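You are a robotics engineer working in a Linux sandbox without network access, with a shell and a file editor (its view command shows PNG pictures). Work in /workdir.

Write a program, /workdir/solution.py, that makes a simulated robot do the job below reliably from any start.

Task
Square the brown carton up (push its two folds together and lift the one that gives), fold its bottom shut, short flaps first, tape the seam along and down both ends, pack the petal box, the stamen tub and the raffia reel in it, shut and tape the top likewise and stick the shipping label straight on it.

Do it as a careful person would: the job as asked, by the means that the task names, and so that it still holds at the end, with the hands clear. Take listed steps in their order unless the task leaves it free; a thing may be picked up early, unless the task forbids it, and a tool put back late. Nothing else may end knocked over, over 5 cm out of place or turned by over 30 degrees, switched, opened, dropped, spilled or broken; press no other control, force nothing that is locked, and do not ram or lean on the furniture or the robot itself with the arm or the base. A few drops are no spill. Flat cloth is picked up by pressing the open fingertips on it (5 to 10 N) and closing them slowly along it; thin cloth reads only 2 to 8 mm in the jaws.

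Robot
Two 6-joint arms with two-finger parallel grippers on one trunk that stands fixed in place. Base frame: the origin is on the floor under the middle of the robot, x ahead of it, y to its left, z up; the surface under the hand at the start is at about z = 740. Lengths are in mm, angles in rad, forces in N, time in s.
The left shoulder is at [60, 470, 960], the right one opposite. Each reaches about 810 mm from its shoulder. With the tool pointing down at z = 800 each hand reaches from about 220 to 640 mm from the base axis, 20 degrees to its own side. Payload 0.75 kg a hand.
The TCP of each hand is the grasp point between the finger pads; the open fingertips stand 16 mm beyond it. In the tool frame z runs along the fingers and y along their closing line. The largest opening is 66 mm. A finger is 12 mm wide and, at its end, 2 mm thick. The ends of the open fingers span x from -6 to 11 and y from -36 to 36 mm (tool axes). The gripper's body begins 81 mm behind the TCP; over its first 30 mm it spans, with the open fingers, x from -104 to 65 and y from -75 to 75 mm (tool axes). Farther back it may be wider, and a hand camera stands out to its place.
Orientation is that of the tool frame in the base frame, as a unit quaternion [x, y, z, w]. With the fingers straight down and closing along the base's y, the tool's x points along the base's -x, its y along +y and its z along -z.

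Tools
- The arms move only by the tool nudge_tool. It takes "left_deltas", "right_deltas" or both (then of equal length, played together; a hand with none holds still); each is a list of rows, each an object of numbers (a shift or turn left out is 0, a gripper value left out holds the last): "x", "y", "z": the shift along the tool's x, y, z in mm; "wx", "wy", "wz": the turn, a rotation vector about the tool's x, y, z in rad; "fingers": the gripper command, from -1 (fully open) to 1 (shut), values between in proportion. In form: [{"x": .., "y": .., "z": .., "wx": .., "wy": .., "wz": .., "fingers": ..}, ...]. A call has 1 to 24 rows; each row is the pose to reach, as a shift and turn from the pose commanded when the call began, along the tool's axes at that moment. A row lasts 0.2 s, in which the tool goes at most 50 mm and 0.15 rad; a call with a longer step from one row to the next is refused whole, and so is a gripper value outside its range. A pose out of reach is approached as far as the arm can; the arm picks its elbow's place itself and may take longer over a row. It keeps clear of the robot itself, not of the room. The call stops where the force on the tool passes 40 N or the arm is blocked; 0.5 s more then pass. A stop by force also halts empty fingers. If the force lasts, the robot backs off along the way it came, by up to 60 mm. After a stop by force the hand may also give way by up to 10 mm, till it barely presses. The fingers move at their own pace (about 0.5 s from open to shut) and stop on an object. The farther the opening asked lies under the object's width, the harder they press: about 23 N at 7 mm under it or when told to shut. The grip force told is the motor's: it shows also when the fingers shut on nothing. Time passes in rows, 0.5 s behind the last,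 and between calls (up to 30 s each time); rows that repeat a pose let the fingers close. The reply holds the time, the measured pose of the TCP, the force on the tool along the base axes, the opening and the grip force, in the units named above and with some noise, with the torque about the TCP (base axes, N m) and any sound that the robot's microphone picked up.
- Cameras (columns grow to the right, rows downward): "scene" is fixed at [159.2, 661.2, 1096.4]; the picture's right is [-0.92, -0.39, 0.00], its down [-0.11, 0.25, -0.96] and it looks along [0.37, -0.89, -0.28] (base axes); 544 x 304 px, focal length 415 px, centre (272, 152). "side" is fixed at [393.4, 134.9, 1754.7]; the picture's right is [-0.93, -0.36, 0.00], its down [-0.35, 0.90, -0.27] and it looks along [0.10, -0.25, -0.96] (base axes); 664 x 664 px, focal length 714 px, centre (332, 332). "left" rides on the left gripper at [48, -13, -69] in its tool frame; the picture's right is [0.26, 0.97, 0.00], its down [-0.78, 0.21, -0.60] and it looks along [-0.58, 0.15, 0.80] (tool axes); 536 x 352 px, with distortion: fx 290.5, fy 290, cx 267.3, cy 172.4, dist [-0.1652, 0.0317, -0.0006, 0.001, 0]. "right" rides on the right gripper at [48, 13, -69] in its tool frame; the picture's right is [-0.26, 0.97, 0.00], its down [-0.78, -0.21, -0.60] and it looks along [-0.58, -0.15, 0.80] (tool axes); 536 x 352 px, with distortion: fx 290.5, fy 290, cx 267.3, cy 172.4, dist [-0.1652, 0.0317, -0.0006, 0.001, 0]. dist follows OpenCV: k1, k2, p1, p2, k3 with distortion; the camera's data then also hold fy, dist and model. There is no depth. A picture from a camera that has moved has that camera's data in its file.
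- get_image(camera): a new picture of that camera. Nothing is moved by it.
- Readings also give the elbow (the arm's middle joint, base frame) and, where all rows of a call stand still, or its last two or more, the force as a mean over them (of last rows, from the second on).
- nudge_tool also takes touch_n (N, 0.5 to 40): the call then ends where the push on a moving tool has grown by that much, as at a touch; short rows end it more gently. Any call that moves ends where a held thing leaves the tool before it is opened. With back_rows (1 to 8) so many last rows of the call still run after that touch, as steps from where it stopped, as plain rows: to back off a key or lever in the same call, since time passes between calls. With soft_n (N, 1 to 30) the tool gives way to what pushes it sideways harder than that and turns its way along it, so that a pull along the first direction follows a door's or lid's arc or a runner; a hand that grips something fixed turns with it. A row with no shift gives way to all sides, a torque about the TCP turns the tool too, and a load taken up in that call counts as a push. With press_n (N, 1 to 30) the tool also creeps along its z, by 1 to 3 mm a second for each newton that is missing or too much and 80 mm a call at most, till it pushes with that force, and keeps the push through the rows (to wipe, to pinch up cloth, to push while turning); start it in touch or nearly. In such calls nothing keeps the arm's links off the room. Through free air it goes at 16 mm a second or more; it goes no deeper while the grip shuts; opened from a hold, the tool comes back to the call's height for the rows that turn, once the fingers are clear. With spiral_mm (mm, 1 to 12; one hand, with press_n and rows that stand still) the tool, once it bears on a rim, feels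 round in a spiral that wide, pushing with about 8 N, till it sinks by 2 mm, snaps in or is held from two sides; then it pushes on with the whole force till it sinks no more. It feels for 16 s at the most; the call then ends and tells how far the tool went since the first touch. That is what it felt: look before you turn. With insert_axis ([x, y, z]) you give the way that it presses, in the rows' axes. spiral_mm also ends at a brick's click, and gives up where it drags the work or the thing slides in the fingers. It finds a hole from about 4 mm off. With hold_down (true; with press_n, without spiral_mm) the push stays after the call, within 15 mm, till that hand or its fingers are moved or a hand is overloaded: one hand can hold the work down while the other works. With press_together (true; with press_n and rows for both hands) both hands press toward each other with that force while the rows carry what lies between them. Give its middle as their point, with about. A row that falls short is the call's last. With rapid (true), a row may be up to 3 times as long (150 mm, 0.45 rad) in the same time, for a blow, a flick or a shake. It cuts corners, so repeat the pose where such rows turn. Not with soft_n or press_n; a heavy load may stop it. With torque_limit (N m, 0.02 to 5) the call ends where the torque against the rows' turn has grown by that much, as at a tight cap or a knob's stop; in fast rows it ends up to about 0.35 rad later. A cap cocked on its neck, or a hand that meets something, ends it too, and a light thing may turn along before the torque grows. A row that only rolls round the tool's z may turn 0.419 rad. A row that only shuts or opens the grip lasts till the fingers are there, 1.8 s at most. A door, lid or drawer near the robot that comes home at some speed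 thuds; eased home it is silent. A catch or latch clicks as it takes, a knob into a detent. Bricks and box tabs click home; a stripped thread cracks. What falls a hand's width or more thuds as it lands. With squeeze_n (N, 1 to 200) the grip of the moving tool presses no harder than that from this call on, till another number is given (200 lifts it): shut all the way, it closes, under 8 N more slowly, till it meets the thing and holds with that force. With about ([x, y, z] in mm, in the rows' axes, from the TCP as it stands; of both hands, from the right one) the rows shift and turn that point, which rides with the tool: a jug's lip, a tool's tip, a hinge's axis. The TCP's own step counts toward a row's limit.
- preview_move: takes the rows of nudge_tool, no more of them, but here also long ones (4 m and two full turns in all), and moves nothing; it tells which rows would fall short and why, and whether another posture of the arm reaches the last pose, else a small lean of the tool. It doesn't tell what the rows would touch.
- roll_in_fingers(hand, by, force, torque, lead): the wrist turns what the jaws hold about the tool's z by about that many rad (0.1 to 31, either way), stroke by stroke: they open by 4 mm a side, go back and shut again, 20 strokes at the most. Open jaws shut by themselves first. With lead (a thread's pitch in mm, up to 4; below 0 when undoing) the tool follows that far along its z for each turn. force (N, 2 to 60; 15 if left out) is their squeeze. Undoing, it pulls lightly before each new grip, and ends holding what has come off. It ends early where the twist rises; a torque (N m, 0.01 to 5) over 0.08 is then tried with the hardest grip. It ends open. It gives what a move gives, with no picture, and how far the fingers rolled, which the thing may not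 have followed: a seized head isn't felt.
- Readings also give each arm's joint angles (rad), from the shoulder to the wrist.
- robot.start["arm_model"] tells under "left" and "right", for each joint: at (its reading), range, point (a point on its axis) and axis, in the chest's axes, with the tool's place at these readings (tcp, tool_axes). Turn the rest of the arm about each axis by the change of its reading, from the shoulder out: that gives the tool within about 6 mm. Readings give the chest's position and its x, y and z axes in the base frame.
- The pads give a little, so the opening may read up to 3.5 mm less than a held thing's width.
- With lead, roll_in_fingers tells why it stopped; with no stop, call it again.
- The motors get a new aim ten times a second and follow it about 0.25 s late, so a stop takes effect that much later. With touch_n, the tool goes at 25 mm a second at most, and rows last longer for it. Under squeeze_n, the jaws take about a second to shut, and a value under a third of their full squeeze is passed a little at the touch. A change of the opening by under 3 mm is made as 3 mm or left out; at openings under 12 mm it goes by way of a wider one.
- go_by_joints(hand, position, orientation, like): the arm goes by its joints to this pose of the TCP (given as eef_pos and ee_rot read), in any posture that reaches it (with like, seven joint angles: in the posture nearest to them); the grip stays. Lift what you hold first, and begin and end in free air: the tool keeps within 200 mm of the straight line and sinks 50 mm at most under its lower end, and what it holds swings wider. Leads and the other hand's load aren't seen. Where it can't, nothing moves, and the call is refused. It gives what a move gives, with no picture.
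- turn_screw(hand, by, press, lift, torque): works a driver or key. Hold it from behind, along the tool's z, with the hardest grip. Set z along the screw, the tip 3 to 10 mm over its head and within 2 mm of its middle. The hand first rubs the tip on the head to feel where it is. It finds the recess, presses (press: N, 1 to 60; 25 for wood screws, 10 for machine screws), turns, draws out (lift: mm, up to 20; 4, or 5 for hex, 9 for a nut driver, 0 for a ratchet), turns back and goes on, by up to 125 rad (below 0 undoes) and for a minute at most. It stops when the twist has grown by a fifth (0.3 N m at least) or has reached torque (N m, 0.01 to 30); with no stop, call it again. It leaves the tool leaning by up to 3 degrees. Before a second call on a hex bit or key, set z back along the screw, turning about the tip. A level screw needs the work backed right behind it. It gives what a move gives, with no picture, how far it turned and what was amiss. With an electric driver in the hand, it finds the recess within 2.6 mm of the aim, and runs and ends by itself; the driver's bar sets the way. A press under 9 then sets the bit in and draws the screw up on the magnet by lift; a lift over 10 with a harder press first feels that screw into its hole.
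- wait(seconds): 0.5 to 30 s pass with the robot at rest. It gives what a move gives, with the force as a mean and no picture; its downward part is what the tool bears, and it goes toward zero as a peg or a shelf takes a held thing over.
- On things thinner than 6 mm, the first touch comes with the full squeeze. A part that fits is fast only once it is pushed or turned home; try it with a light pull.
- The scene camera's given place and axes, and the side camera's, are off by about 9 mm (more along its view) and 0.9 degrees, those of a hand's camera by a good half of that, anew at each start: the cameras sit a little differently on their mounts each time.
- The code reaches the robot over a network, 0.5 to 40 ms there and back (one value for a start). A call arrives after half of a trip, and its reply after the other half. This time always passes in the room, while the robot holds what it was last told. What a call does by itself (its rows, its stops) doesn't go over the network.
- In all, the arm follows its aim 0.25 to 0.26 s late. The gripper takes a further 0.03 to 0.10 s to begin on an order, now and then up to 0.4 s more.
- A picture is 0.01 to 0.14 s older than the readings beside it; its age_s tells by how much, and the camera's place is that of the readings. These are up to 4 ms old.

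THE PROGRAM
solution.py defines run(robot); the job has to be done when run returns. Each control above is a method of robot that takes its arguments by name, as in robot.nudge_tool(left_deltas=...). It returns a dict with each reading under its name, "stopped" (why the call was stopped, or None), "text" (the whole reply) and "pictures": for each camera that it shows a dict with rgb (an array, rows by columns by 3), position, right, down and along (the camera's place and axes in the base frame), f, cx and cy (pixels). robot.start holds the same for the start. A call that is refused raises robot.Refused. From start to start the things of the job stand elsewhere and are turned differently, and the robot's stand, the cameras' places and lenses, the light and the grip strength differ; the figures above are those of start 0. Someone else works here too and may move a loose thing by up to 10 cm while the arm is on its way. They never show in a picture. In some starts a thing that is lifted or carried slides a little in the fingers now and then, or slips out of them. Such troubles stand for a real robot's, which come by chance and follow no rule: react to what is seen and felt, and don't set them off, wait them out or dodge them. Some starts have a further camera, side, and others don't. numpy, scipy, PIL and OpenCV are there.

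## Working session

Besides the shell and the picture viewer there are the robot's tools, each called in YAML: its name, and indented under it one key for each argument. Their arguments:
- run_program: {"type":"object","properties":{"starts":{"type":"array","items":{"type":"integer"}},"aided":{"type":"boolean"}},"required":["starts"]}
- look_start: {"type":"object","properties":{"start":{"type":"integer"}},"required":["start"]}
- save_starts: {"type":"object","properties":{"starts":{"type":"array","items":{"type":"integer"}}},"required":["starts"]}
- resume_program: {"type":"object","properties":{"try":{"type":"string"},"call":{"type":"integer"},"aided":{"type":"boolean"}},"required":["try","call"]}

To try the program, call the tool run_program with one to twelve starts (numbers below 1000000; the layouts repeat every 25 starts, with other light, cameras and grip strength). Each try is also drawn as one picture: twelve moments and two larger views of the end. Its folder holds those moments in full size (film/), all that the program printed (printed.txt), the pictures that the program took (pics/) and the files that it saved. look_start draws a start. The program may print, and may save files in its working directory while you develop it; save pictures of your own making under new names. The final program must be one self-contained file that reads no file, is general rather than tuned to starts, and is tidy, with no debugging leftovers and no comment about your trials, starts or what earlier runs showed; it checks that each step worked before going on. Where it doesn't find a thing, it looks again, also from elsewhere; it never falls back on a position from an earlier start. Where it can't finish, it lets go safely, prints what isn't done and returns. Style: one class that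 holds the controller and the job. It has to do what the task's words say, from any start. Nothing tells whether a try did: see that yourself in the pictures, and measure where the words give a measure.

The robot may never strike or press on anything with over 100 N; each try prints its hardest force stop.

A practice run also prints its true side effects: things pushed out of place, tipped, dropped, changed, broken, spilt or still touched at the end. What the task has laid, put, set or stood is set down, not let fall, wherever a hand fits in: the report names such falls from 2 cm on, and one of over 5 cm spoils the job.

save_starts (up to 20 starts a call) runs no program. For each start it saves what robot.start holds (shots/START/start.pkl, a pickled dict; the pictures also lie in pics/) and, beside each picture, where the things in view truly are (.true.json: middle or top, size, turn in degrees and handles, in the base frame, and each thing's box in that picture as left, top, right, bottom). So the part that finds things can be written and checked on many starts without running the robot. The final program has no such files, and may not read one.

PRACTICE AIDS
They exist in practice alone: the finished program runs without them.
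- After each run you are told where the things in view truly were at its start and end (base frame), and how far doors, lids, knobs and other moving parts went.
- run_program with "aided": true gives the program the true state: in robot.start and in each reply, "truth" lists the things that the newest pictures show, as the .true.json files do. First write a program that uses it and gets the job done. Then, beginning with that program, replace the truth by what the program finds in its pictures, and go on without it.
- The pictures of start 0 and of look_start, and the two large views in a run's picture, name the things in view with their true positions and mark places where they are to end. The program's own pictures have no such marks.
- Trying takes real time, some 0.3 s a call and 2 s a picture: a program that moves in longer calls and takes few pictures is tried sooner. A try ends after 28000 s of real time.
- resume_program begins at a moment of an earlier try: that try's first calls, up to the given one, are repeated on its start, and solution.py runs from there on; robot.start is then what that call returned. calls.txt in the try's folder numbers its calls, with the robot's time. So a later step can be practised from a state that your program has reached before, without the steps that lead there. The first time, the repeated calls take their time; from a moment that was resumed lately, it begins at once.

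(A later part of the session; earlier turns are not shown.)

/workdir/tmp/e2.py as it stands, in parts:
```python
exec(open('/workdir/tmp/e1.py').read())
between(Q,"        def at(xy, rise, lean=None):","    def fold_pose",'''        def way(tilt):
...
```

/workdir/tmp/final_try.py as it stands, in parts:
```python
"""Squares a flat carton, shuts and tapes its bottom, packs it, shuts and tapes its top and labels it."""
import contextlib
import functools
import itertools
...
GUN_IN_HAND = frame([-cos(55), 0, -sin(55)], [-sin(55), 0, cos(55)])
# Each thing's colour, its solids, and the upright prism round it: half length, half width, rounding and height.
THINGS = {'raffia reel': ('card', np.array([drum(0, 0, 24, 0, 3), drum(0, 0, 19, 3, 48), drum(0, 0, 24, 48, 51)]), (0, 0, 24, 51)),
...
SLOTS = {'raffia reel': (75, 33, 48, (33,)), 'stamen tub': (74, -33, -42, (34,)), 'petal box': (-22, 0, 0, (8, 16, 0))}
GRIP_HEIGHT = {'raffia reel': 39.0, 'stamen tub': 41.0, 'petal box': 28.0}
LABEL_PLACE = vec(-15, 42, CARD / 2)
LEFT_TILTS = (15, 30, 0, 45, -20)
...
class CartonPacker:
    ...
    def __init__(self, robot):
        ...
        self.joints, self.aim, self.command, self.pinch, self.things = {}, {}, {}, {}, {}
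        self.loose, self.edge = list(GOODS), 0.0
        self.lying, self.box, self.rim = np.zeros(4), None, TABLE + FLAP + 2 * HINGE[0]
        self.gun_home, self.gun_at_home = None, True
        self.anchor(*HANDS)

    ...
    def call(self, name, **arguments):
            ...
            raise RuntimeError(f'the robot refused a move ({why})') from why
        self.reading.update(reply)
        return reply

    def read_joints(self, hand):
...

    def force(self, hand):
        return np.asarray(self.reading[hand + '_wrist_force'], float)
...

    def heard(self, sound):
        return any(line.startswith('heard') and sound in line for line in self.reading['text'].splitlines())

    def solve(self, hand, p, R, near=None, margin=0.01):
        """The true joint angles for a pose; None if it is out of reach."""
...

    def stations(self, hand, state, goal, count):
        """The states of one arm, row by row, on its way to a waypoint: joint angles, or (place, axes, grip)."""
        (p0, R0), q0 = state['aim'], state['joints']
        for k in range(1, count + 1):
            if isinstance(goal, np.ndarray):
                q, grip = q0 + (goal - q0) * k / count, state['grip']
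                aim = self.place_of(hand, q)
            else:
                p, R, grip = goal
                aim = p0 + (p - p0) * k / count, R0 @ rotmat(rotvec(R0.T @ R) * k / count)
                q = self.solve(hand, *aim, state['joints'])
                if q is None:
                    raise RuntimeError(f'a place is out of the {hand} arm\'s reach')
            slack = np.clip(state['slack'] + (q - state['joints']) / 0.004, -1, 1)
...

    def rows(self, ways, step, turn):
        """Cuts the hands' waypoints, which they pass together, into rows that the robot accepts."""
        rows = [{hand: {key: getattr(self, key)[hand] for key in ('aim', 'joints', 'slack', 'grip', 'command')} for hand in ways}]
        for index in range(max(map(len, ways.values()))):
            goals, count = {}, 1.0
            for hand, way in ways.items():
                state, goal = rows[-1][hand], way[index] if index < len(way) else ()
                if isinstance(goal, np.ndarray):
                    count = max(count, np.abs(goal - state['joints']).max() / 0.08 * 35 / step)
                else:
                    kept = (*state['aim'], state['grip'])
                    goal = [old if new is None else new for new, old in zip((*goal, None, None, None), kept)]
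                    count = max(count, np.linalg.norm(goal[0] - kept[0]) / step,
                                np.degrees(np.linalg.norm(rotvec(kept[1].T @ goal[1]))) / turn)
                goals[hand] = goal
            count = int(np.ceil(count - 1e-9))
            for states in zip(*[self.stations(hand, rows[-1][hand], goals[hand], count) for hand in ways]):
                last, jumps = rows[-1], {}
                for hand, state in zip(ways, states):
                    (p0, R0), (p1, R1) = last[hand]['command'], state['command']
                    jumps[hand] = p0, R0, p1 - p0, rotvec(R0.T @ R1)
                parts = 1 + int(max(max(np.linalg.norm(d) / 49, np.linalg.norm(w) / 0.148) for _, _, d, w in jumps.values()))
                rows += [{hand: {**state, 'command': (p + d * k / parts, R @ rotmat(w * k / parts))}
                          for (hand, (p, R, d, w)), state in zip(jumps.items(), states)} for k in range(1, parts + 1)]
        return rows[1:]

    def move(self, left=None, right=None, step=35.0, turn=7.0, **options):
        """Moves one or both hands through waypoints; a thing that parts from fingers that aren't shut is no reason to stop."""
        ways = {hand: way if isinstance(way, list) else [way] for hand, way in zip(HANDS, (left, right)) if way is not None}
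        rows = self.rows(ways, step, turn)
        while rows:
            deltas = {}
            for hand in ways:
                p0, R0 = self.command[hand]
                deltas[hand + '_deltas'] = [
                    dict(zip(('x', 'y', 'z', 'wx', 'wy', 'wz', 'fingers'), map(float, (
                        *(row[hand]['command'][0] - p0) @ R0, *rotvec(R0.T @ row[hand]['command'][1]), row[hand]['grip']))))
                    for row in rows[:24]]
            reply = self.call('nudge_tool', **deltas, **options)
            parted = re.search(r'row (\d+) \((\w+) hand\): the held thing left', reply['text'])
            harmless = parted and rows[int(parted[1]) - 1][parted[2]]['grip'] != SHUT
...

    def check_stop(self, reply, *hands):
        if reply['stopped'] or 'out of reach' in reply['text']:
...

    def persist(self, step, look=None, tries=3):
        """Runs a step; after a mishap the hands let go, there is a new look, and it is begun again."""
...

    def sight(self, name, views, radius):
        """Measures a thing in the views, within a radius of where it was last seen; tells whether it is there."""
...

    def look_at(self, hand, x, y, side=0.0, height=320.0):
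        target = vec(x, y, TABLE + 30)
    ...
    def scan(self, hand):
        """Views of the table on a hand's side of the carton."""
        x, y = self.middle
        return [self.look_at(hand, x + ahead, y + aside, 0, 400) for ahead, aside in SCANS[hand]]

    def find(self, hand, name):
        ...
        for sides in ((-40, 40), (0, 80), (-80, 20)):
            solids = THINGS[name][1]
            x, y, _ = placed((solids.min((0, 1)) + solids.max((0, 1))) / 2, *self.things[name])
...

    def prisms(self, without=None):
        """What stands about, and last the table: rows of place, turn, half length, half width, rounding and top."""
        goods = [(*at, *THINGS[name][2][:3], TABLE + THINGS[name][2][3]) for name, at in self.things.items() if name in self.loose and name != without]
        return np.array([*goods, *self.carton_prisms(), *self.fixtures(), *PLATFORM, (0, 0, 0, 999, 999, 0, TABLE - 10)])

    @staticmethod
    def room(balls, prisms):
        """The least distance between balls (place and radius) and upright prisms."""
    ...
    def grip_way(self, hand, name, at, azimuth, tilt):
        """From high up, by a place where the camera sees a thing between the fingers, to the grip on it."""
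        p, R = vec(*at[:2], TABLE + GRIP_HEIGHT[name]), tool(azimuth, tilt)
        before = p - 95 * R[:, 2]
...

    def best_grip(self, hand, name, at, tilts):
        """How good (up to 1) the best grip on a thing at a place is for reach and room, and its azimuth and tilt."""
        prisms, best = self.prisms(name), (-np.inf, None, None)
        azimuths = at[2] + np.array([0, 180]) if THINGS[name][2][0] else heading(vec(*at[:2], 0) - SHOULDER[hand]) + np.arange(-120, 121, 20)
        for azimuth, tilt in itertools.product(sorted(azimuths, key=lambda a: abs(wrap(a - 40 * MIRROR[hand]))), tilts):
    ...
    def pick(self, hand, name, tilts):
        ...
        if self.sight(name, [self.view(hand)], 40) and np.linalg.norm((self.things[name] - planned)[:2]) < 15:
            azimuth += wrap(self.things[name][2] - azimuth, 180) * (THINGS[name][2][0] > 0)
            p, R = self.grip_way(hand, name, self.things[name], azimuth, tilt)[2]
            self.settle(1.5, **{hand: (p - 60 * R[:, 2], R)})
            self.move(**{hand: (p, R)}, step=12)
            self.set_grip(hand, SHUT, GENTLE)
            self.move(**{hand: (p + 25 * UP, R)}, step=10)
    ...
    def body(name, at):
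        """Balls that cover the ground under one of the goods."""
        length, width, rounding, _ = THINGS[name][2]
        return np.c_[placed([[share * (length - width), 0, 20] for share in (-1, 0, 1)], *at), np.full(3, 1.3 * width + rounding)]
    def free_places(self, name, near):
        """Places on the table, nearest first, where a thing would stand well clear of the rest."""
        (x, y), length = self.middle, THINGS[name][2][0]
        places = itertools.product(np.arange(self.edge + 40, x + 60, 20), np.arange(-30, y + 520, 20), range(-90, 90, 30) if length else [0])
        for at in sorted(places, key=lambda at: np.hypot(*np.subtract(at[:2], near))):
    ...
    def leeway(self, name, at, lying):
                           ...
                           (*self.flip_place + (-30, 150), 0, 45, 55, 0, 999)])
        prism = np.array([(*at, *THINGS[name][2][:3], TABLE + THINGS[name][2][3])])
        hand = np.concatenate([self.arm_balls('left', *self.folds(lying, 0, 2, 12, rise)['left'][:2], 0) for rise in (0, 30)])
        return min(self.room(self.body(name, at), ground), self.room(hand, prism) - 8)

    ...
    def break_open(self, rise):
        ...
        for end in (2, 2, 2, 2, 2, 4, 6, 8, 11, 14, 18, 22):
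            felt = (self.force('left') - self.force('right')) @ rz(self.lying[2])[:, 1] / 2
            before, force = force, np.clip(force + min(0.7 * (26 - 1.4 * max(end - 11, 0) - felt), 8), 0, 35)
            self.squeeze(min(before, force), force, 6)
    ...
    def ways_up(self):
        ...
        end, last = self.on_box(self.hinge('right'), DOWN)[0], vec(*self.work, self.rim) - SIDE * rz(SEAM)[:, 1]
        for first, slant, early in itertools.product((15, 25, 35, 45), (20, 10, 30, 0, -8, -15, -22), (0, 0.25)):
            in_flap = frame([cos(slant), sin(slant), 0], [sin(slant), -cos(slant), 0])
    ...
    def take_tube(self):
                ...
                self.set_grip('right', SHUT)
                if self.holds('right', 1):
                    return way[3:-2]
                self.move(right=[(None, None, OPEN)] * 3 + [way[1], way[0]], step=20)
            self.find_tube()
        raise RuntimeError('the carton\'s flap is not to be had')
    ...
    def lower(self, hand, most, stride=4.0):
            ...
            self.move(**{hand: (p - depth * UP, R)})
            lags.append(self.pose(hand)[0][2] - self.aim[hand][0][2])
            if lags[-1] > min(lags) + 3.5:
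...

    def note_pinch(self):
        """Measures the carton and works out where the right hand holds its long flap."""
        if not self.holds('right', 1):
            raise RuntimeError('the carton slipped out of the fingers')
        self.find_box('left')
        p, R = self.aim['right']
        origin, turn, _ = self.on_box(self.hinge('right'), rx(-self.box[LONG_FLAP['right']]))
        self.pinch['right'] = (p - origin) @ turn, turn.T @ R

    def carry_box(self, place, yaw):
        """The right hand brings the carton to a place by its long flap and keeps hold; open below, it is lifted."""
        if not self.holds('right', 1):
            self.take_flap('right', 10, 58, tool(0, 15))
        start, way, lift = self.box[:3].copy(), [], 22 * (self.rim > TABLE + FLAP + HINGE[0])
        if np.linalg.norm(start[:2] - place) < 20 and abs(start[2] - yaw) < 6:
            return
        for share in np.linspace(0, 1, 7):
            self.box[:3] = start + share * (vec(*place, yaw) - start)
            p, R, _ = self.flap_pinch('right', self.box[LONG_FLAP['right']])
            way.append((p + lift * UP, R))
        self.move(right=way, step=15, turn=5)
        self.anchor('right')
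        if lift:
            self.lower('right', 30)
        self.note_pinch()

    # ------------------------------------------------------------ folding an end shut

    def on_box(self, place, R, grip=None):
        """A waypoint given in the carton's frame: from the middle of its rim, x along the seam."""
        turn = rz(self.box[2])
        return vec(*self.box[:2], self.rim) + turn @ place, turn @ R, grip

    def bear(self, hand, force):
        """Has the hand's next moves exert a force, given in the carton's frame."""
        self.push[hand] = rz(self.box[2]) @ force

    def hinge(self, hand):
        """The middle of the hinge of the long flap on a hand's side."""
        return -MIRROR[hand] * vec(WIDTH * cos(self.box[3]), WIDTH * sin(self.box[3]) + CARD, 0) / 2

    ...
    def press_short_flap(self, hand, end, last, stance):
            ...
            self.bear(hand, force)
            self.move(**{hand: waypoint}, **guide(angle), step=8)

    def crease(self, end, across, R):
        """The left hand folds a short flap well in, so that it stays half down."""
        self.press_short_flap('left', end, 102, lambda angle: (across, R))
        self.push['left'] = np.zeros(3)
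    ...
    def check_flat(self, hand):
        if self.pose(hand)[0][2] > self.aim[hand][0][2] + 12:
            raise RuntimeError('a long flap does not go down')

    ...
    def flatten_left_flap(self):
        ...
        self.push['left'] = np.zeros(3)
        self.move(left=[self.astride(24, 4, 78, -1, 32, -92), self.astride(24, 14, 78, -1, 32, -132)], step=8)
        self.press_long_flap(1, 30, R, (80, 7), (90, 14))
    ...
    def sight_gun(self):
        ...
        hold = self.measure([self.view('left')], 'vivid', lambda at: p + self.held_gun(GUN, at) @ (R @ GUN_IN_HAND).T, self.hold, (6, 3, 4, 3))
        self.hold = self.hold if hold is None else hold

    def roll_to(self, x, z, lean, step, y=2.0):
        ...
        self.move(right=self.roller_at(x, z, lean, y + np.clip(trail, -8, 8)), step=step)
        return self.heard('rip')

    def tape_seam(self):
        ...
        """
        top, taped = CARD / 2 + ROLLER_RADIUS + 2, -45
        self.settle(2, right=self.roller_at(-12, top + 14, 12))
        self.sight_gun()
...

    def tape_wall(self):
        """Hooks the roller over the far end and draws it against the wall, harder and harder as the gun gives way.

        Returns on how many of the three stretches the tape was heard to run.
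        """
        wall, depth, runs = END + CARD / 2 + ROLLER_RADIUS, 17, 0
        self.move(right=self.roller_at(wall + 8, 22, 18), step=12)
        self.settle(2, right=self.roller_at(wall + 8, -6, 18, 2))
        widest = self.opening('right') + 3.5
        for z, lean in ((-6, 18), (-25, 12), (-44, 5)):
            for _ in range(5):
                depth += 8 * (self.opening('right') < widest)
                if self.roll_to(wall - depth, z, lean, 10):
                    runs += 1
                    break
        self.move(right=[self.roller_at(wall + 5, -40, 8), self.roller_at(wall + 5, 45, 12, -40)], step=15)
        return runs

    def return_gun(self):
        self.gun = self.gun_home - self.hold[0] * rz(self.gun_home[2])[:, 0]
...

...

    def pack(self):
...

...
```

```bash
cd /workdir && cp -r dev/job tmp/job_123 && cat > tmp/e50.py <<'E'
exec(open('/workdir/tmp/e1.py').read())
# ---- core: harmless stops, paced rows, sounds
between(B,"    def rows(self, ways, step, turn):","    def check_stop(self",'''    def rows(self, ways, step, turn):
        """Cuts the hands' waypoints, which they pass together, into rows that hold both arms' states."""
        rows = [{hand: {key: getattr(self, key)[hand] for key in ('aim', 'joints', 'slack', 'grip', 'command')} for hand in HANDS}]
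        for index in range(max(map(len, ways.values()))):
            goals, count = {}, 1.0
            for hand, way in ways.items():
                state = rows[-1][hand]
                goal, kept = way[index] if index < len(way) else (), (*state['aim'], state['grip'])
                goals[hand] = p, R, _ = [old if new is None else new for new, old in zip((*goal, None, None, None), kept)]
                count = max(count, np.linalg.norm(p - kept[0]) / step, np.degrees(np.linalg.norm(rotvec(kept[1].T @ R))) / turn)
            stations = [self.stations(hand, rows[-1][hand], goals[hand], int(np.ceil(count - 1e-9))) for hand in ways]
            rows += [{**rows[0], **dict(zip(ways, states))} for states in zip(*stations)]
        return rows[1:]

    def paced(self, rows):
        """Splits the rows that are longer than the robot accepts."""
        last = dict(self.command)
        for row in rows:
            jumps = {hand: (row[hand]['command'][0] - p, rotvec(R.T @ row[hand]['command'][1])) for hand, (p, R) in last.items()}
            parts = 1 + int(max(max(np.linalg.norm(d) / 49, np.linalg.norm(w) / 0.148) for d, w in jumps.values()))
            for _ in range(parts):
                last = {hand: (p + jumps[hand][0] / parts, R @ rotmat(jumps[hand][1] / parts)) for hand, (p, R) in last.items()}
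                yield {hand: {**row[hand], 'command': last[hand]} for hand in HANDS}

    def nudge(self, hands, rows, **options):
        def delta(hand, state):
            (p0, R0), (p, R) = self.command[hand], state['command']
            return dict(zip(('x', 'y', 'z', 'wx', 'wy', 'wz', 'fingers'), map(float, (*(p - p0) @ R0, *rotvec(R0.T @ R), state['grip']))))

        return self.call('nudge_tool', **{hand + '_deltas': [delta(hand, row[hand]) for row in rows] for hand in hands}, **options)

    def move(self, left=None, right=None, step=35.0, turn=7.0, **options):
        """Moves one or both hands through waypoints; a thing that parts from fingers that aren't shut is no reason to stop."""
        ways = {hand: way if isinstance(way, list) else [way] for hand, way in zip(HANDS, (left, right)) if way is not None}
        hands, rows = set(ways), self.rows(ways, step, turn)
        while rows := list(self.paced(rows)):
            reply = self.nudge(hands, rows[:24], **options)
            parted = re.search(r'row (\\d+) \\((\\w+) hand\\): the held thing left', reply['text'])
            if parted and rows[int(parted[1]) - 1][parted[2]]['grip'] != SHUT:
                hands.add(parted[2])
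                self.command.update({hand: forward(hand, self.read_joints(hand)) for hand in hands})
                del rows[:int(parted[1]) - 1]
                continue
            for hand in hands:
                for key, value in rows[:24][-1][hand].items():
                    getattr(self, key)[hand] = value
            self.check_stop(reply, *hands)
            del rows[:24]

''')
between(B,"    def stations(self","    def rows(self",'''    def stations(self, hand, state, goal, count):
        """The states of one arm, row by row, on its way to a waypoint: place, axes and grip."""
        (p0, R0), (p, R, grip) = state['aim'], goal
        for k in range(1, count + 1):
            aim = p0 + (p - p0) * k / count, R0 @ rotmat(rotvec(R0.T @ R) * k / count)
            q = self.solve(hand, *aim, state['joints'])
            if q is None:
                raise RuntimeError(f'a place is out of the {hand} arm\\'s reach')
            slack = np.clip(state['slack'] + (q - state['joints']) / 0.004, -1, 1)
            state = dict(aim=aim, joints=q, slack=slack, grip=grip, command=forward(hand, self.order(hand, q, slack)))
            yield state

''')
sub(B,"        self.reading.update(reply)\n","        self.reading.update(reply)\n        self.ripped |= bool(re.search(r'^heard.*rip', reply['text'], re.MULTILINE))\n")
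between(B,"    def heard(self","    def solve(self",'''    def tape_ran(self):
        """Whether tape has been heard to leave its roll since this was last asked."""
        ripped, self.ripped = self.ripped, False
        return ripped

''')
sub(B,"        self.gun_home, self.gun_at_home = None, True\n","        self.gun_home, self.gun_at_home, self.ripped = None, True, False\n")
# ---- squaring
sub(Q,"            felt = (self.force('left') - self.force('right')) @ rz(self.lying[2])[:, 1] / 2\n",
"            left, right = map(self.force, HANDS)\n            felt = max((left - right) @ rz(self.lying[2])[:, 1] / 2, *np.linalg.norm([left, right], axis=1) - 9)\n")
# ---- pinch
sub(D,"(20, 10, 30, 0, -8, -15, -22)","(10, 0, 20, 30, -8, -15, -22)")
between(D,"    def note_pinch(self):",None,'''    def note_pinch(self):
        """Measures the carton and works out where the right hand holds its long flap."""
        if not self.holds('right', 1):
            raise RuntimeError('the carton slipped out of the fingers')
        self.find_box('left')
        p, R = self.aim['right']
        _, across, up = R[:, 1] @ rz(self.box[2])
        self.box[LONG_FLAP['right']] = np.degrees(np.arctan(-up / across))
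        origin, turn, _ = self.on_box(self.hinge('right'), rx(-self.box[LONG_FLAP['right']]))
        self.pinch['right'] = (p - origin) @ turn, turn.T @ R
        log('  pinch', self.pinch['right'][0], np.degrees(rotvec(self.pinch['right'][1] @ DOWN.T)))
        self.probe()

    def pinch_will_do(self):
        """Whether the right hand holds its flap well inside the edge and leaves the left hand room at the near end."""
        place, R = self.pinch['right']
        return 42 < place[2] < 68 and (place - 90 * R[:, 2])[0] > -24

    def carry_box(self, place, yaw):
        """The right hand brings the carton to a place by its long flap and keeps hold; open below, it is lifted."""
        lift = 22 * (self.rim > TABLE + FLAP + HINGE[0])
        for attempt in range(3):
            if self.holds('right', 1) and not self.pinch_will_do():
                self.back_off('right', 70, jaws(30), 60)
            if not self.holds('right', 1):
                self.take_flap('right', 10, 58, tool(0, 15))
            start, way = self.box[:3].copy(), []
            if np.linalg.norm(start[:2] - place) < 12 + 4 * attempt and abs(start[2] - yaw) < 6:
                return
            for share in np.linspace(0, 1, 7):
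                self.box[:3] = start + share * (vec(*place, yaw) - start)
                p, R, _ = self.flap_pinch('right', self.box[LONG_FLAP['right']])
                way.append((p + lift * UP, R))
            self.move(right=way, step=15, turn=5)
            self.anchor('right')
            if lift:
                self.lower('right', 30)
            self.note_pinch()
        raise RuntimeError('the carton does not follow the hand')
''')
sub(E,"""        if not self.holds('right', 1):
            self.carry_box(self.standing_place(), TURNED)
        else:
            self.note_pinch()
""","""        if self.holds('right', 1):
            self.note_pinch()
        self.carry_box(self.standing_place(), TURNED)
""")
sub(E,"""            self.move(**{hand: waypoint}, **guide(angle), step=8)
            self.probe()
""","""            self.move(**{hand: waypoint}, **guide(angle), step=8)
            self.probe()
            if self.lag(hand) > 30 or self.force(hand)[2] > 28:
                raise RuntimeError('a short flap does not go down')
""")
sub(E,"        if self.pose(hand)[0][2] > self.aim[hand][0][2] + 12:\n","        if self.lag(hand) > 12:\n")
sub(D,"lags.append(self.pose(hand)[0][2] - self.aim[hand][0][2])","lags.append(self.lag(hand))")
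sub(B,"    def force(self, hand):",'''    def lag(self, hand):
        """How far a hand stays above its aim."""
        return self.pose(hand)[0][2] - self.aim[hand][0][2]

    def force(self, hand):''')
sub(E,"[self.astride(24, 4, 78, -1, 32, -92), self.astride(24, 14, 78, -1, 32, -132)]","[self.astride(24, 0, 78, -1, 30, -94), self.astride(24, 3, 78, -1, 32, -108), self.astride(24, 7, 78, -1, 32, -134)]")
sub(B,"def persist(self, step, look=None, tries=3):","def persist(self, step, look=None, tries=4):")
# ---- tape
sub(F,"        self.hold = self.hold if hold is None else hold\n","        if hold is not None and (np.abs(hold - (12, -4, 0, 2)) < (14, 12, 13, 8)).all():\n            self.hold = hold\n")
sub(F,"        return self.heard('rip')\n","        return self.tape_ran()\n")
sub(F,"        top, taped = CARD / 2 + ROLLER_RADIUS + 2, -45\n","        top, taped, self.ripped = CARD / 2 + ROLLER_RADIUS + 2, -34, False\n")
between(F,"    def tape_wall(self):","    def return_gun",'''    def tape_wall(self):
        """Hooks the roller over the far end and draws it against the wall, harder and harder as the gun gives way.

        The gun twists in the jaws, which pries them open; the hand leans less by as much, to keep the roll off the rim.
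        Returns on how many of the three stretches the tape was heard to run.
        """
        wall, depth, runs = END + CARD / 2 + ROLLER_RADIUS, 17, 0
        self.move(right=self.roller_at(wall + 14, 22, 18), step=12)
        self.settle(2, right=self.roller_at(wall + 14, -6, 18, 2))
        snug, self.ripped = self.opening('right'), False
        for z, lean in ((-6, 18), (-25, 10), (-44, 6)):
            for _ in range(5):
                twist = 3.4 * (self.opening('right') - snug)
                depth += 8 * (twist < 12)
                ran = self.roll_to(wall - depth, z, max(lean - twist, -6), 10)
                self.gprobe()
                if ran:
                    runs += 1
                    break
        self.move(right=[self.roller_at(wall + 5, -40, 8), self.roller_at(wall + 5, 45, 12, -40)], step=15)
        log(' wall', runs, depth)
        return runs

''')
# ---- label
sub(L,"by_tip(end + 21 * rz(yaw)[:, 0], R)","by_tip(end + (19 - 7 * abs(sin(slant))) * rz(yaw)[:, 0], R)")
sub(L,"""        self.move(left=take[2], step=10)
        self.set_grip('left', SHUT)
""","""        for short in (0, 3, 6):
            self.set_grip('left', jaws(34))
            self.move(left=(take[2][0] + short * unit(take[1][0] - take[2][0]), take[2][1]), step=10)
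            self.set_grip('left', SHUT)
            if not self.holds('left', 2):
                break
""")
E
cat tmp/e1.py | head -12; python3 tmp/e50.py; grep -n "np.ndarray\|heard(" dev/job/*.py; grep -n "move(.*joints\|move(right=q\|solve(.*)\]" dev/job/*.py | head
python3 - <<'E'
import cv2,json,glob,numpy as np,sys
sys.path.insert(0,'/workdir/tmp'); from mont import mont
ims=[]
for s in range(0,30):
    for f in glob.glob(f'/workdir/shots/{s}/**/*left.true.json',recursive=True)+glob.glob(f'/workdir/shots/{s}/**/*scene.true.json',recursive=True):
        T=json.load(open(f)); T=T if isinstance(T,list) else T.get('things',T)
        t=[t for t in T if t['name']=='raffia reel']
        if t and 'box' in t[0]:
            l,u,r,b=map(int,t[0]['box']); im=cv2.imread(f.replace('.true.json','.png'))[max(u-3,0):b+3,max(l-3,0):r+3]
            if im.size: ims.append(cv2.resize(im,(60,60))); break
print(len(ims)); cv2.imwrite('/workdir/tmp/a.png',np.vstack([np.hstack(ims[k:k+10]) for k in range(0,len(ims)-9,10)]))
E
```

```text
exec(open('/workdir/tmp/ed.py').read())
A,B,C,Q,D,E,F,G,H,L,J=[f'/workdir/dev/job/{n}.py' for n in 'a_geom b_core c_goods c_square d_stand e_close f_tape g_flip h_pack i_label j_job'.split()]
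def sub(f,a,b):
    s=open(f).read(); assert s.count(a)==1,(f,a,s.count(a)); open(f,'w').write(s.replace(a,b))
def between(f,a,b,new):
    s=open(f).read(); assert s.count(a)==1,(f,a,s.count(a)); i=s.index(a); j=s.index(b,i) if b else len(s); open(f,'w').write(s[:i]+new+s[j:])
30
```

View /workdir/tmp/a.png

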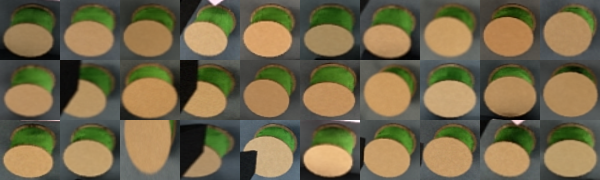

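```bash
cd /workdir && grep -n "THINGS\|GRIP_HEIGHT" dev/job/*.py dev/wrap.py tmp/ideal.py | cut -c1-60 | wc -l && cat > tmp/e51.py <<'E'
exec(open('/workdir/tmp/e1.py').read())
sub(A,"import contextlib\n","import collections\nimport contextlib\n")
between(B,"# Each thing's colour, its solids","GOODS = ",'''# A thing's colour and solids, the upright prism round it (half length, half width, rounding, height) and the grip's height.
Form = collections.namedtuple('Form', 'colour solids prism grip')
THINGS = {'raffia reel': Form('card', np.array([drum(0, 0, 24, 0, 3), drum(0, 0, 19, 3, 48), drum(0, 0, 24, 48, 51)]), (0, 0, 24, 51), 39),
          'stamen tub': Form('white', np.array([drum(0, 0, 26.5, 0, 58)]), (0, 0, 26.5, 58), 41),
          'petal box': Form('pink', np.array([block((-60, -26, 0), (60, 26, 40))]), (60, 26, 0, 40), 28),
          'label': Form('white', np.array([block((-57, -38, 74.5), (57, 38, 75.5))]), (57, 38, 0, 75), None),
          'tape gun': Form('warm', GUN, (0, 0, 53, 54), None)}
TOPPLED = {name: Form(colour, (solids - height / 2 * UP) @ ry(90).T + radius * UP, (height / 2, radius, 0, 2 * radius), radius + 3)
           for name, (colour, solids, (_, _, radius, height), grip) in THINGS.items() if radius and grip}
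''')
between(B,"GRIP_HEIGHT = ","LABEL_PLACE","")
sub(B,"        self.loose, self.edge = list(GOODS), 0.0\n","        self.loose, self.forms, self.handled, self.edge = list(GOODS), dict(THINGS), set(), 0.0\n")
between(C,"    def sight(self","    def look_at(",'''    def sight_as(self, form, name, views, radius):
        """The share of a form's outline that is found in the views near where a thing was last seen, and its place."""
        colour, solids, (length, _, _, height), _ = form
        last, label = self.things[name], self.things['label']

        def where(x, y):
            return (np.hypot(x - last[0], y - last[1]) < radius) & ((np.hypot(x - label[0], y - label[1]) > 50) | (name not in GOODS))

        yaws = range(-180, 180, 10) if name == 'tape gun' else range(-90, 90, 10) if length else [0]
        at, score = self.spot(views, colour, solids, height, yaws, where)
        log('  spot', name, at, round(score, 2))
        if score < 0.4:
            return 0, None
        at, hits, misses = self.match(views, colour, lambda at: placed(solids, *at), [at, np.r_[at[:2], last[2]]], (6, 6, 5))
        return hits / (hits + misses) if hits > 15 else 0, at

    def sight(self, name, views, radius):
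        """Measures a thing in the views and tells whether it is there; one that has been handled may have toppled."""
        form = self.forms[name]
        if name in self.handled and name in TOPPLED and len(views) > 1:
            form = THINGS[name]
            (share, at), toppled = (self.sight_as(forms[name], name, views, radius) for forms in (THINGS, TOPPLED))
            if toppled[0] > share + 0.1:
                (share, at), form = toppled, TOPPLED[name]
        else:
            share, at = self.sight_as(form, name, views, radius)
        if share > 0.38:
            self.things[name], self.forms[name] = at, form
        return share > 0.38

''')
sub(C,"solids = THINGS[name][1]","solids = THINGS[name].solids")
sub(C,"        goods = [(*at, *THINGS[name][2][:3], TABLE + THINGS[name][2][3]) for name, at in self.things.items() if name in self.loose and name != without]\n",
      "        goods = [self.prism(name, at) for name, at in self.things.items() if name in self.loose and name != without]\n")
sub(C,"    def prisms(self, without=None):",'''    def prism(self, name, at):
        *size, height = self.forms[name].prism
        return *at, *size, TABLE + height

    def prisms(self, without=None):''')
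sub(C,"TABLE + GRIP_HEIGHT[name]), tool(azimuth, tilt)","TABLE + self.forms[name].grip), tool(azimuth, tilt)")
sub(C,"if THINGS[name][2][0] else heading","if self.is_long(name) else heading")
sub(C,"* (THINGS[name][2][0] > 0)","* self.is_long(name)")
sub(C,"    def best_grip(self",'''    def is_long(self, name):
        """Whether a thing has a length that the fingers must close across."""
        return self.forms[name].prism[0] > 0

    def best_grip(self''')
sub(C,"            self.move(**{hand: (p, R)}, step=12)\n            self.set_grip(hand, SHUT, GENTLE)","            self.handled.add(name)\n            self.move(**{hand: (p, R)}, step=12)\n            self.set_grip(hand, SHUT, GENTLE)")
sub(C,"    @staticmethod\n    def body(name, at):","    def body(self, name, at):")
sub(C,"length, width, rounding, _ = THINGS[name][2]","length, width, rounding, _ = self.forms[name].prism")
sub(C,"        (x, y), length = self.middle, THINGS[name][2][0]\n","        x, y = self.middle\n")
sub(C,"range(-90, 90, 30) if length else [0])","range(-90, 90, 30) if self.is_long(name) else [0])")
sub(C,"        prism = np.array([(*at, *THINGS[name][2][:3], TABLE + THINGS[name][2][3])])\n","")
sub(C,"self.room(hand, prism) - 8)","self.room(hand, np.array([self.prism(name, at)])) - 8)")
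sub(H,"GRIP_HEIGHT[name]","self.forms[name].grip")
sub(L,"THINGS['label'][1]","THINGS['label'].solids")
between(H,"    def plan_packing(self):","    def pack(self):",'''    def plan_packing(self, names):
        """The next of some goods, and the left hand's plan to bring it if the right one can't get at any; else None."""
        def worth(name, at):
            return self.best_grip('right', name, at, SLOTS[name][3])[0]

        direct = max((worth(name, self.things[name]), name) for name in names)
        if direct[0] > 0.55:
            return direct[1], None
        near = self.box[:2] + (0, 190)
        good, name, *plan = max((plan[0], name, *plan[1:]) for name in names
                                for plan in [self.plan_shift(name, near, lambda at: worth(name, at) if at[1] < 170 else 0)])
        if max(good, direct[0]) <= 0:
            return None
        return (name, plan) if good > direct[0] + 0.15 or direct[0] <= 0 else (direct[1], None)

    def make_room(self):
        """Draws the carton away from goods that stand too close to it."""
        place = vec(self.box[0], max(self.box[1] - 75, self.things['tape gun'][1] + 200))
        if self.box[1] - place[1] < 25:
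            raise RuntimeError('the goods are out of reach')
        self.park('left')
        self.carry_box(place, 4)
        self.back_off('right', 70, jaws(30), 100)

    def pack_next(self):
        """Packs one of the goods, or prepares for that; one that has toppled could roll in the carton, so it goes last."""
        self.find_goods()
        steady = [name for name in self.loose if self.forms[name] is THINGS[name]]
        name, plan = (steady and self.plan_packing(steady)) or self.plan_packing(self.loose) or (None, None)
        if plan:
            self.shift(name, *plan)
        elif name:
            self.park('left')
            self.find_box('right')
            self.stow(name)
        else:
            self.make_room()

''')
E
python3 tmp/e51.py && grep -n "THINGS\[.*\]\[\|GRIP_HEIGHT" dev/job/*.py dev/wrap.py tmp/ideal.py; cat dev/all.py; bash dev/b.sh dev/all.py; (timeout 500 python3 tmp/ideal.py 1 2>&1 | tail -30 | cut -c1-200)
```

```text
13
def main(robot):
    whole(Dev(robot),quiet=False)
0 446,-135 672,-559,-13 7:FAIL tape>tape_half pe does not stick DET hover<press_short_flap:0.15 shift<clear_goods:0.15
1 410,-135 626,-611,0 7:FAIL tape>tape_half pe does not stick DET
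2 410,-135 545,-615,0 7:FAIL tape>tape_half pe does not stick DET
3 446,-135 604,-555,0 7:FAIL tape>tape_half pe does not stick DET hover<press_short_flap:0.15
4 410,-135 591,-591,0 7:FAIL tape>tape_half pe does not stick DET
5 410,-135 562,-616,-14 7:FAIL tape>tape_half pe does not stick DET shift<clear_goods:0.15
6 450,-135 609,-599,0 7:FAIL tape>tape_half pe does not stick DET hover<press_short_flap:0.15
7 410,-135 514,-539,-7 7:FAIL tape>tape_half pe does not stick DET
8 410,-135 505,-596,0 7:FAIL tape>tape_half pe does not stick DET
9 410,-135 543,-436,0 7:FAIL tape>tape_half pe does not stick DET
10 410,-135 554,-504,0 7:FAIL tape>tape_half pe does not stick DET
11 450,-135 626,-450,0 7:FAIL tape>tape_half pe does not stick DET hover<press_short_flap:0.15
12 410,-135 586,-481,0 7:FAIL tape>tape_half pe does not stick DET shift<clear_goods:0.15
13 410,-135 594,-489,0 7:FAIL tape>tape_half pe does not stick DET
14 410,-135 557,-556,0 7:FAIL tape>tape_half pe does not stick DET
15 450,-135 610,-605,0 7:FAIL tape>tape_half pe does not stick DET hover<press_short_flap:0.15
16 410,-135 513,-609,0 7:FAIL tape>tape_half pe does not stick DET
17 450,-135 617,-546,0 7:FAIL tape>tape_half pe does not stick DET hover<press_short_flap:0.15
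18 410,-135 498,-618,0 7:FAIL tape>tape_half pe does not stick DET
19 410,-135 495,-565,0 7:FAIL tape>tape_half pe does not stick DET
20 410,-135 599,-601,0 7:FAIL tape>tape_half pe does not stick DET
21 410,-135 509,-542,10 7:FAIL tape>tape_half pe does not stick DET
22 410,-135 504,-404,0 7:FAIL tape>tape_half pe does not stick DET
23 450,-135 641,-594,0 7:FAIL tape>tape_half pe does not stick DET hover<press_short_flap:0.15 shift<clear_goods:0.15
24 410,-135 545,-507,0 7:FAIL tape>tape_half pe does not stick DET
```

```bash
cd /workdir && ls && cat tmp/ideal.py && wc -l dev/job/*.py
```

```text
__pycache__
dev
pics
runs
shots
solution.py
start0
tmp
"""kinematic dry run of the whole job with ideal sight: reach and room per step"""
exec(open('/workdir/dev/off.py').read())
import time
L=pickle.load(open('/workdir/tmp/layouts.pkl','rb')); EDGE={0:346,1:254,5:298,16:250,2:258,3:346,4:250}
START=pickle.load(open('/workdir/shots/9/start.pkl','rb'))
log=lambda *a:None
class Bot:
    class Refused(Exception): pass
    start={k:v for k,v in START.items() if k!='pictures'}
class Ideal(CartonPacker):
    def __init__(s,k,seed=0,edge=None):
        CartonPacker.__init__(s,Bot); s.rng=np.random.default_rng(seed); s.noise=1.0*(seed>0); s.rec=[]; s.anchor=lambda *a:None; s.reading.update(text='heard: rip snap',stopped=None)
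        T=L[k]; xc,yc=T['brown carton']['centre'][:2]; s.lying=vec(xc,yc,wrap(T['brown carton']['yaw']+90),2); s.edge=edge or EDGE.get(k,350 if xc>495 else 300 if xc>450 else 250)
        s.true={n:vec(*T[n]['centre'][:2],wrap(T[n]['yaw'],180)) for n in GOODS}; s.true['label']=vec(*T['shipping label']['centre'][:2],T['shipping label']['yaw']+90)
        g=GUNS[k]; s.true['tape gun']=vec(*g)
        for h in HANDS: s.error[h]=s.noise*ERROR_SPREAD*s.rng.normal(size=15)*0.7
    def call(s,name,**kw): return s.reading
    def pose(s,h): return s.aim[h] if h in s.aim else CartonPacker.pose(s,h)
    def calibrate(s): s.park(*HANDS)
    def view(s,h): return None
    def sight(s,name,views,radius):
        if name in s.true: s.things[name]=s.true.pop(name)
        return True
    def spot_flat_carton(s,v): return s.lying[:3]
    def measure(s,views,colour,model,guesses,spread,least=0):
        g=np.array(guesses,float,ndmin=2)[0].copy()
        if model is lying_solids: g[3]=s.corner; g[:3]+=s.noise*s.rng.normal(size=3)*(3,3,1)
        elif colour=='card': g[:3]+=s.noise*s.rng.uniform(-1,1,3)*(7,7,2.5)
        return g
    corner=2
    def gprobe(s): pass
    def drag_carton(s,place): CartonPacker.drag_carton(s,place); s.lying[:2]=place
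    def break_open(s,rise): s.corner=68; return True
    def opening(s,h): return 66 if s.grip[h]<0 else 22
    held=None
    def holds(s,h,t=15): return s.grip[h]==SHUT and (s.held or {}).get(h,0)>t
    def set_grip(s,h,g,q=200):
        CartonPacker.set_grip(s,h,g,q); f=sys._getframe(1).f_code.co_name; s.held=s.held or {}
        s.held[h]=0 if g!=SHUT else 48 if f=='pick' else 22 if f=='take_gun' else 2.5
    def detour(s,h,g):
        r=CartonPacker.detour(s,h,g)
        if len(r)>1:
            f=sys._getframe(3); names=[]
            while f and len(names)<3: names.append(f.f_code.co_name); f=f.f_back
            s.det.append(f"{'<'.join(names[:2])}:{(s.joints[h][1]+g[1])/2-r[0][1]:.2f}")
        return r
    det=[]
    def persist(s,step,*a,**k): return step()
    def heard(s,x): return True
    def let_go(s,*h): raise
    def lower(s,hand,most,stride=4): p,R=s.aim[hand]; s.move(**{hand:(p-most/2*UP,R)}); return True
    def note(s,h,q):
        f=sys._getframe(2)
        while f.f_code.co_name in('move','both','settle','travel','rows','set_grip','back_off','look_from','park','<listcomp>','roll_to'): f=f.f_back
        s.rec.append((f.f_code.co_name,h,q))
    def travel(s,h,*a,**k): CartonPacker.travel(s,h,*a,**k); s.note(h,s.joints[h])
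    def rows(s,*a):
        rows=CartonPacker.rows(s,*a)
        for r in rows:
            for h,st in r.items():
                if st['grip']!=SHUT and s.held: s.held[h]=0
            for h,st in r.items(): s.note(h,st['joints'])
        return rows
    def report(s,limit=0.065):
        worst={}
        for f,h,q in s.rec:
            r=q-s.error[h][:6]; m={'elbow':q[2]-0.35,'limit':min((r-LOWEST).min(),(HIGHEST-r).min()),'wrist':abs(q[4])}
            for kind,v in m.items():
                if v<limit: worst[f,h[0],kind]=min(v,worst.get((f,h[0],kind),9))
        s.rec=[]; return worst
GUNS={}
for k in range(25):
    ts=[t for n in (k,k+25) for f in glob.glob(f'/workdir/shots/{n}/pics/*.true.json') for t in (lambda j:j if isinstance(j,list) else j.get('things',[]))(__import__('json').load(open(f))) if t['name']=='red tape gun']
    xc,yc=L[k]['brown carton']['centre'][:2]
    GUNS[k]=(*(vec(*ts[0]['centre'][:2])+rz(ts[0]['yaw'])[:2,:2]@(44,14.7)),ts[0]['yaw']) if ts else (xc+110,yc-400,0)
GUNS.update({0:(672,-559,-13),1:(626,-611,0),7:(514,-539,-7)})
def play(k,seed=0,edge=None,first=0,last=99):
    d=Ideal(k,seed,edge); o=[]
    for n,step in enumerate(f for _,fs in d.steps() for f in fs):
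        if n>last: break
        try: step()
        except RuntimeError as e:
            o.append(f'{n}:FAIL '+'>'.join(f.name for f in traceback.extract_tb(e.__traceback__)[1:] if f.name not in('move','rows','stations'))+' '+str(e)[-17:]); break
        finally: o+=[f'{n}:{f}.{h}.{kind}={v:.2f}' for (f,h,kind),v in d.report().items()]
    return d,o
if __name__=='__main__':
    for k in (map(int,sys.argv[2:]) if sys.argv[2:] else range(25)):
        d,o=play(k,int(sys.argv[1])); print(k,I(d.work),I(GUNS[k]),*o,'DET',*sorted(set(d.det))); d.det.clear()
   278 dev/job/a_geom.py
   543 dev/job/b_core.py
   237 dev/job/c_goods.py
   141 dev/job/c_square.py
   148 dev/job/d_stand.py
   192 dev/job/e_close.py
   211 dev/job/f_tape.py
    37 dev/job/g_flip.py
    74 dev/job/h_pack.py
    88 dev/job/i_label.py
    27 dev/job/j_job.py
  1976 total
```

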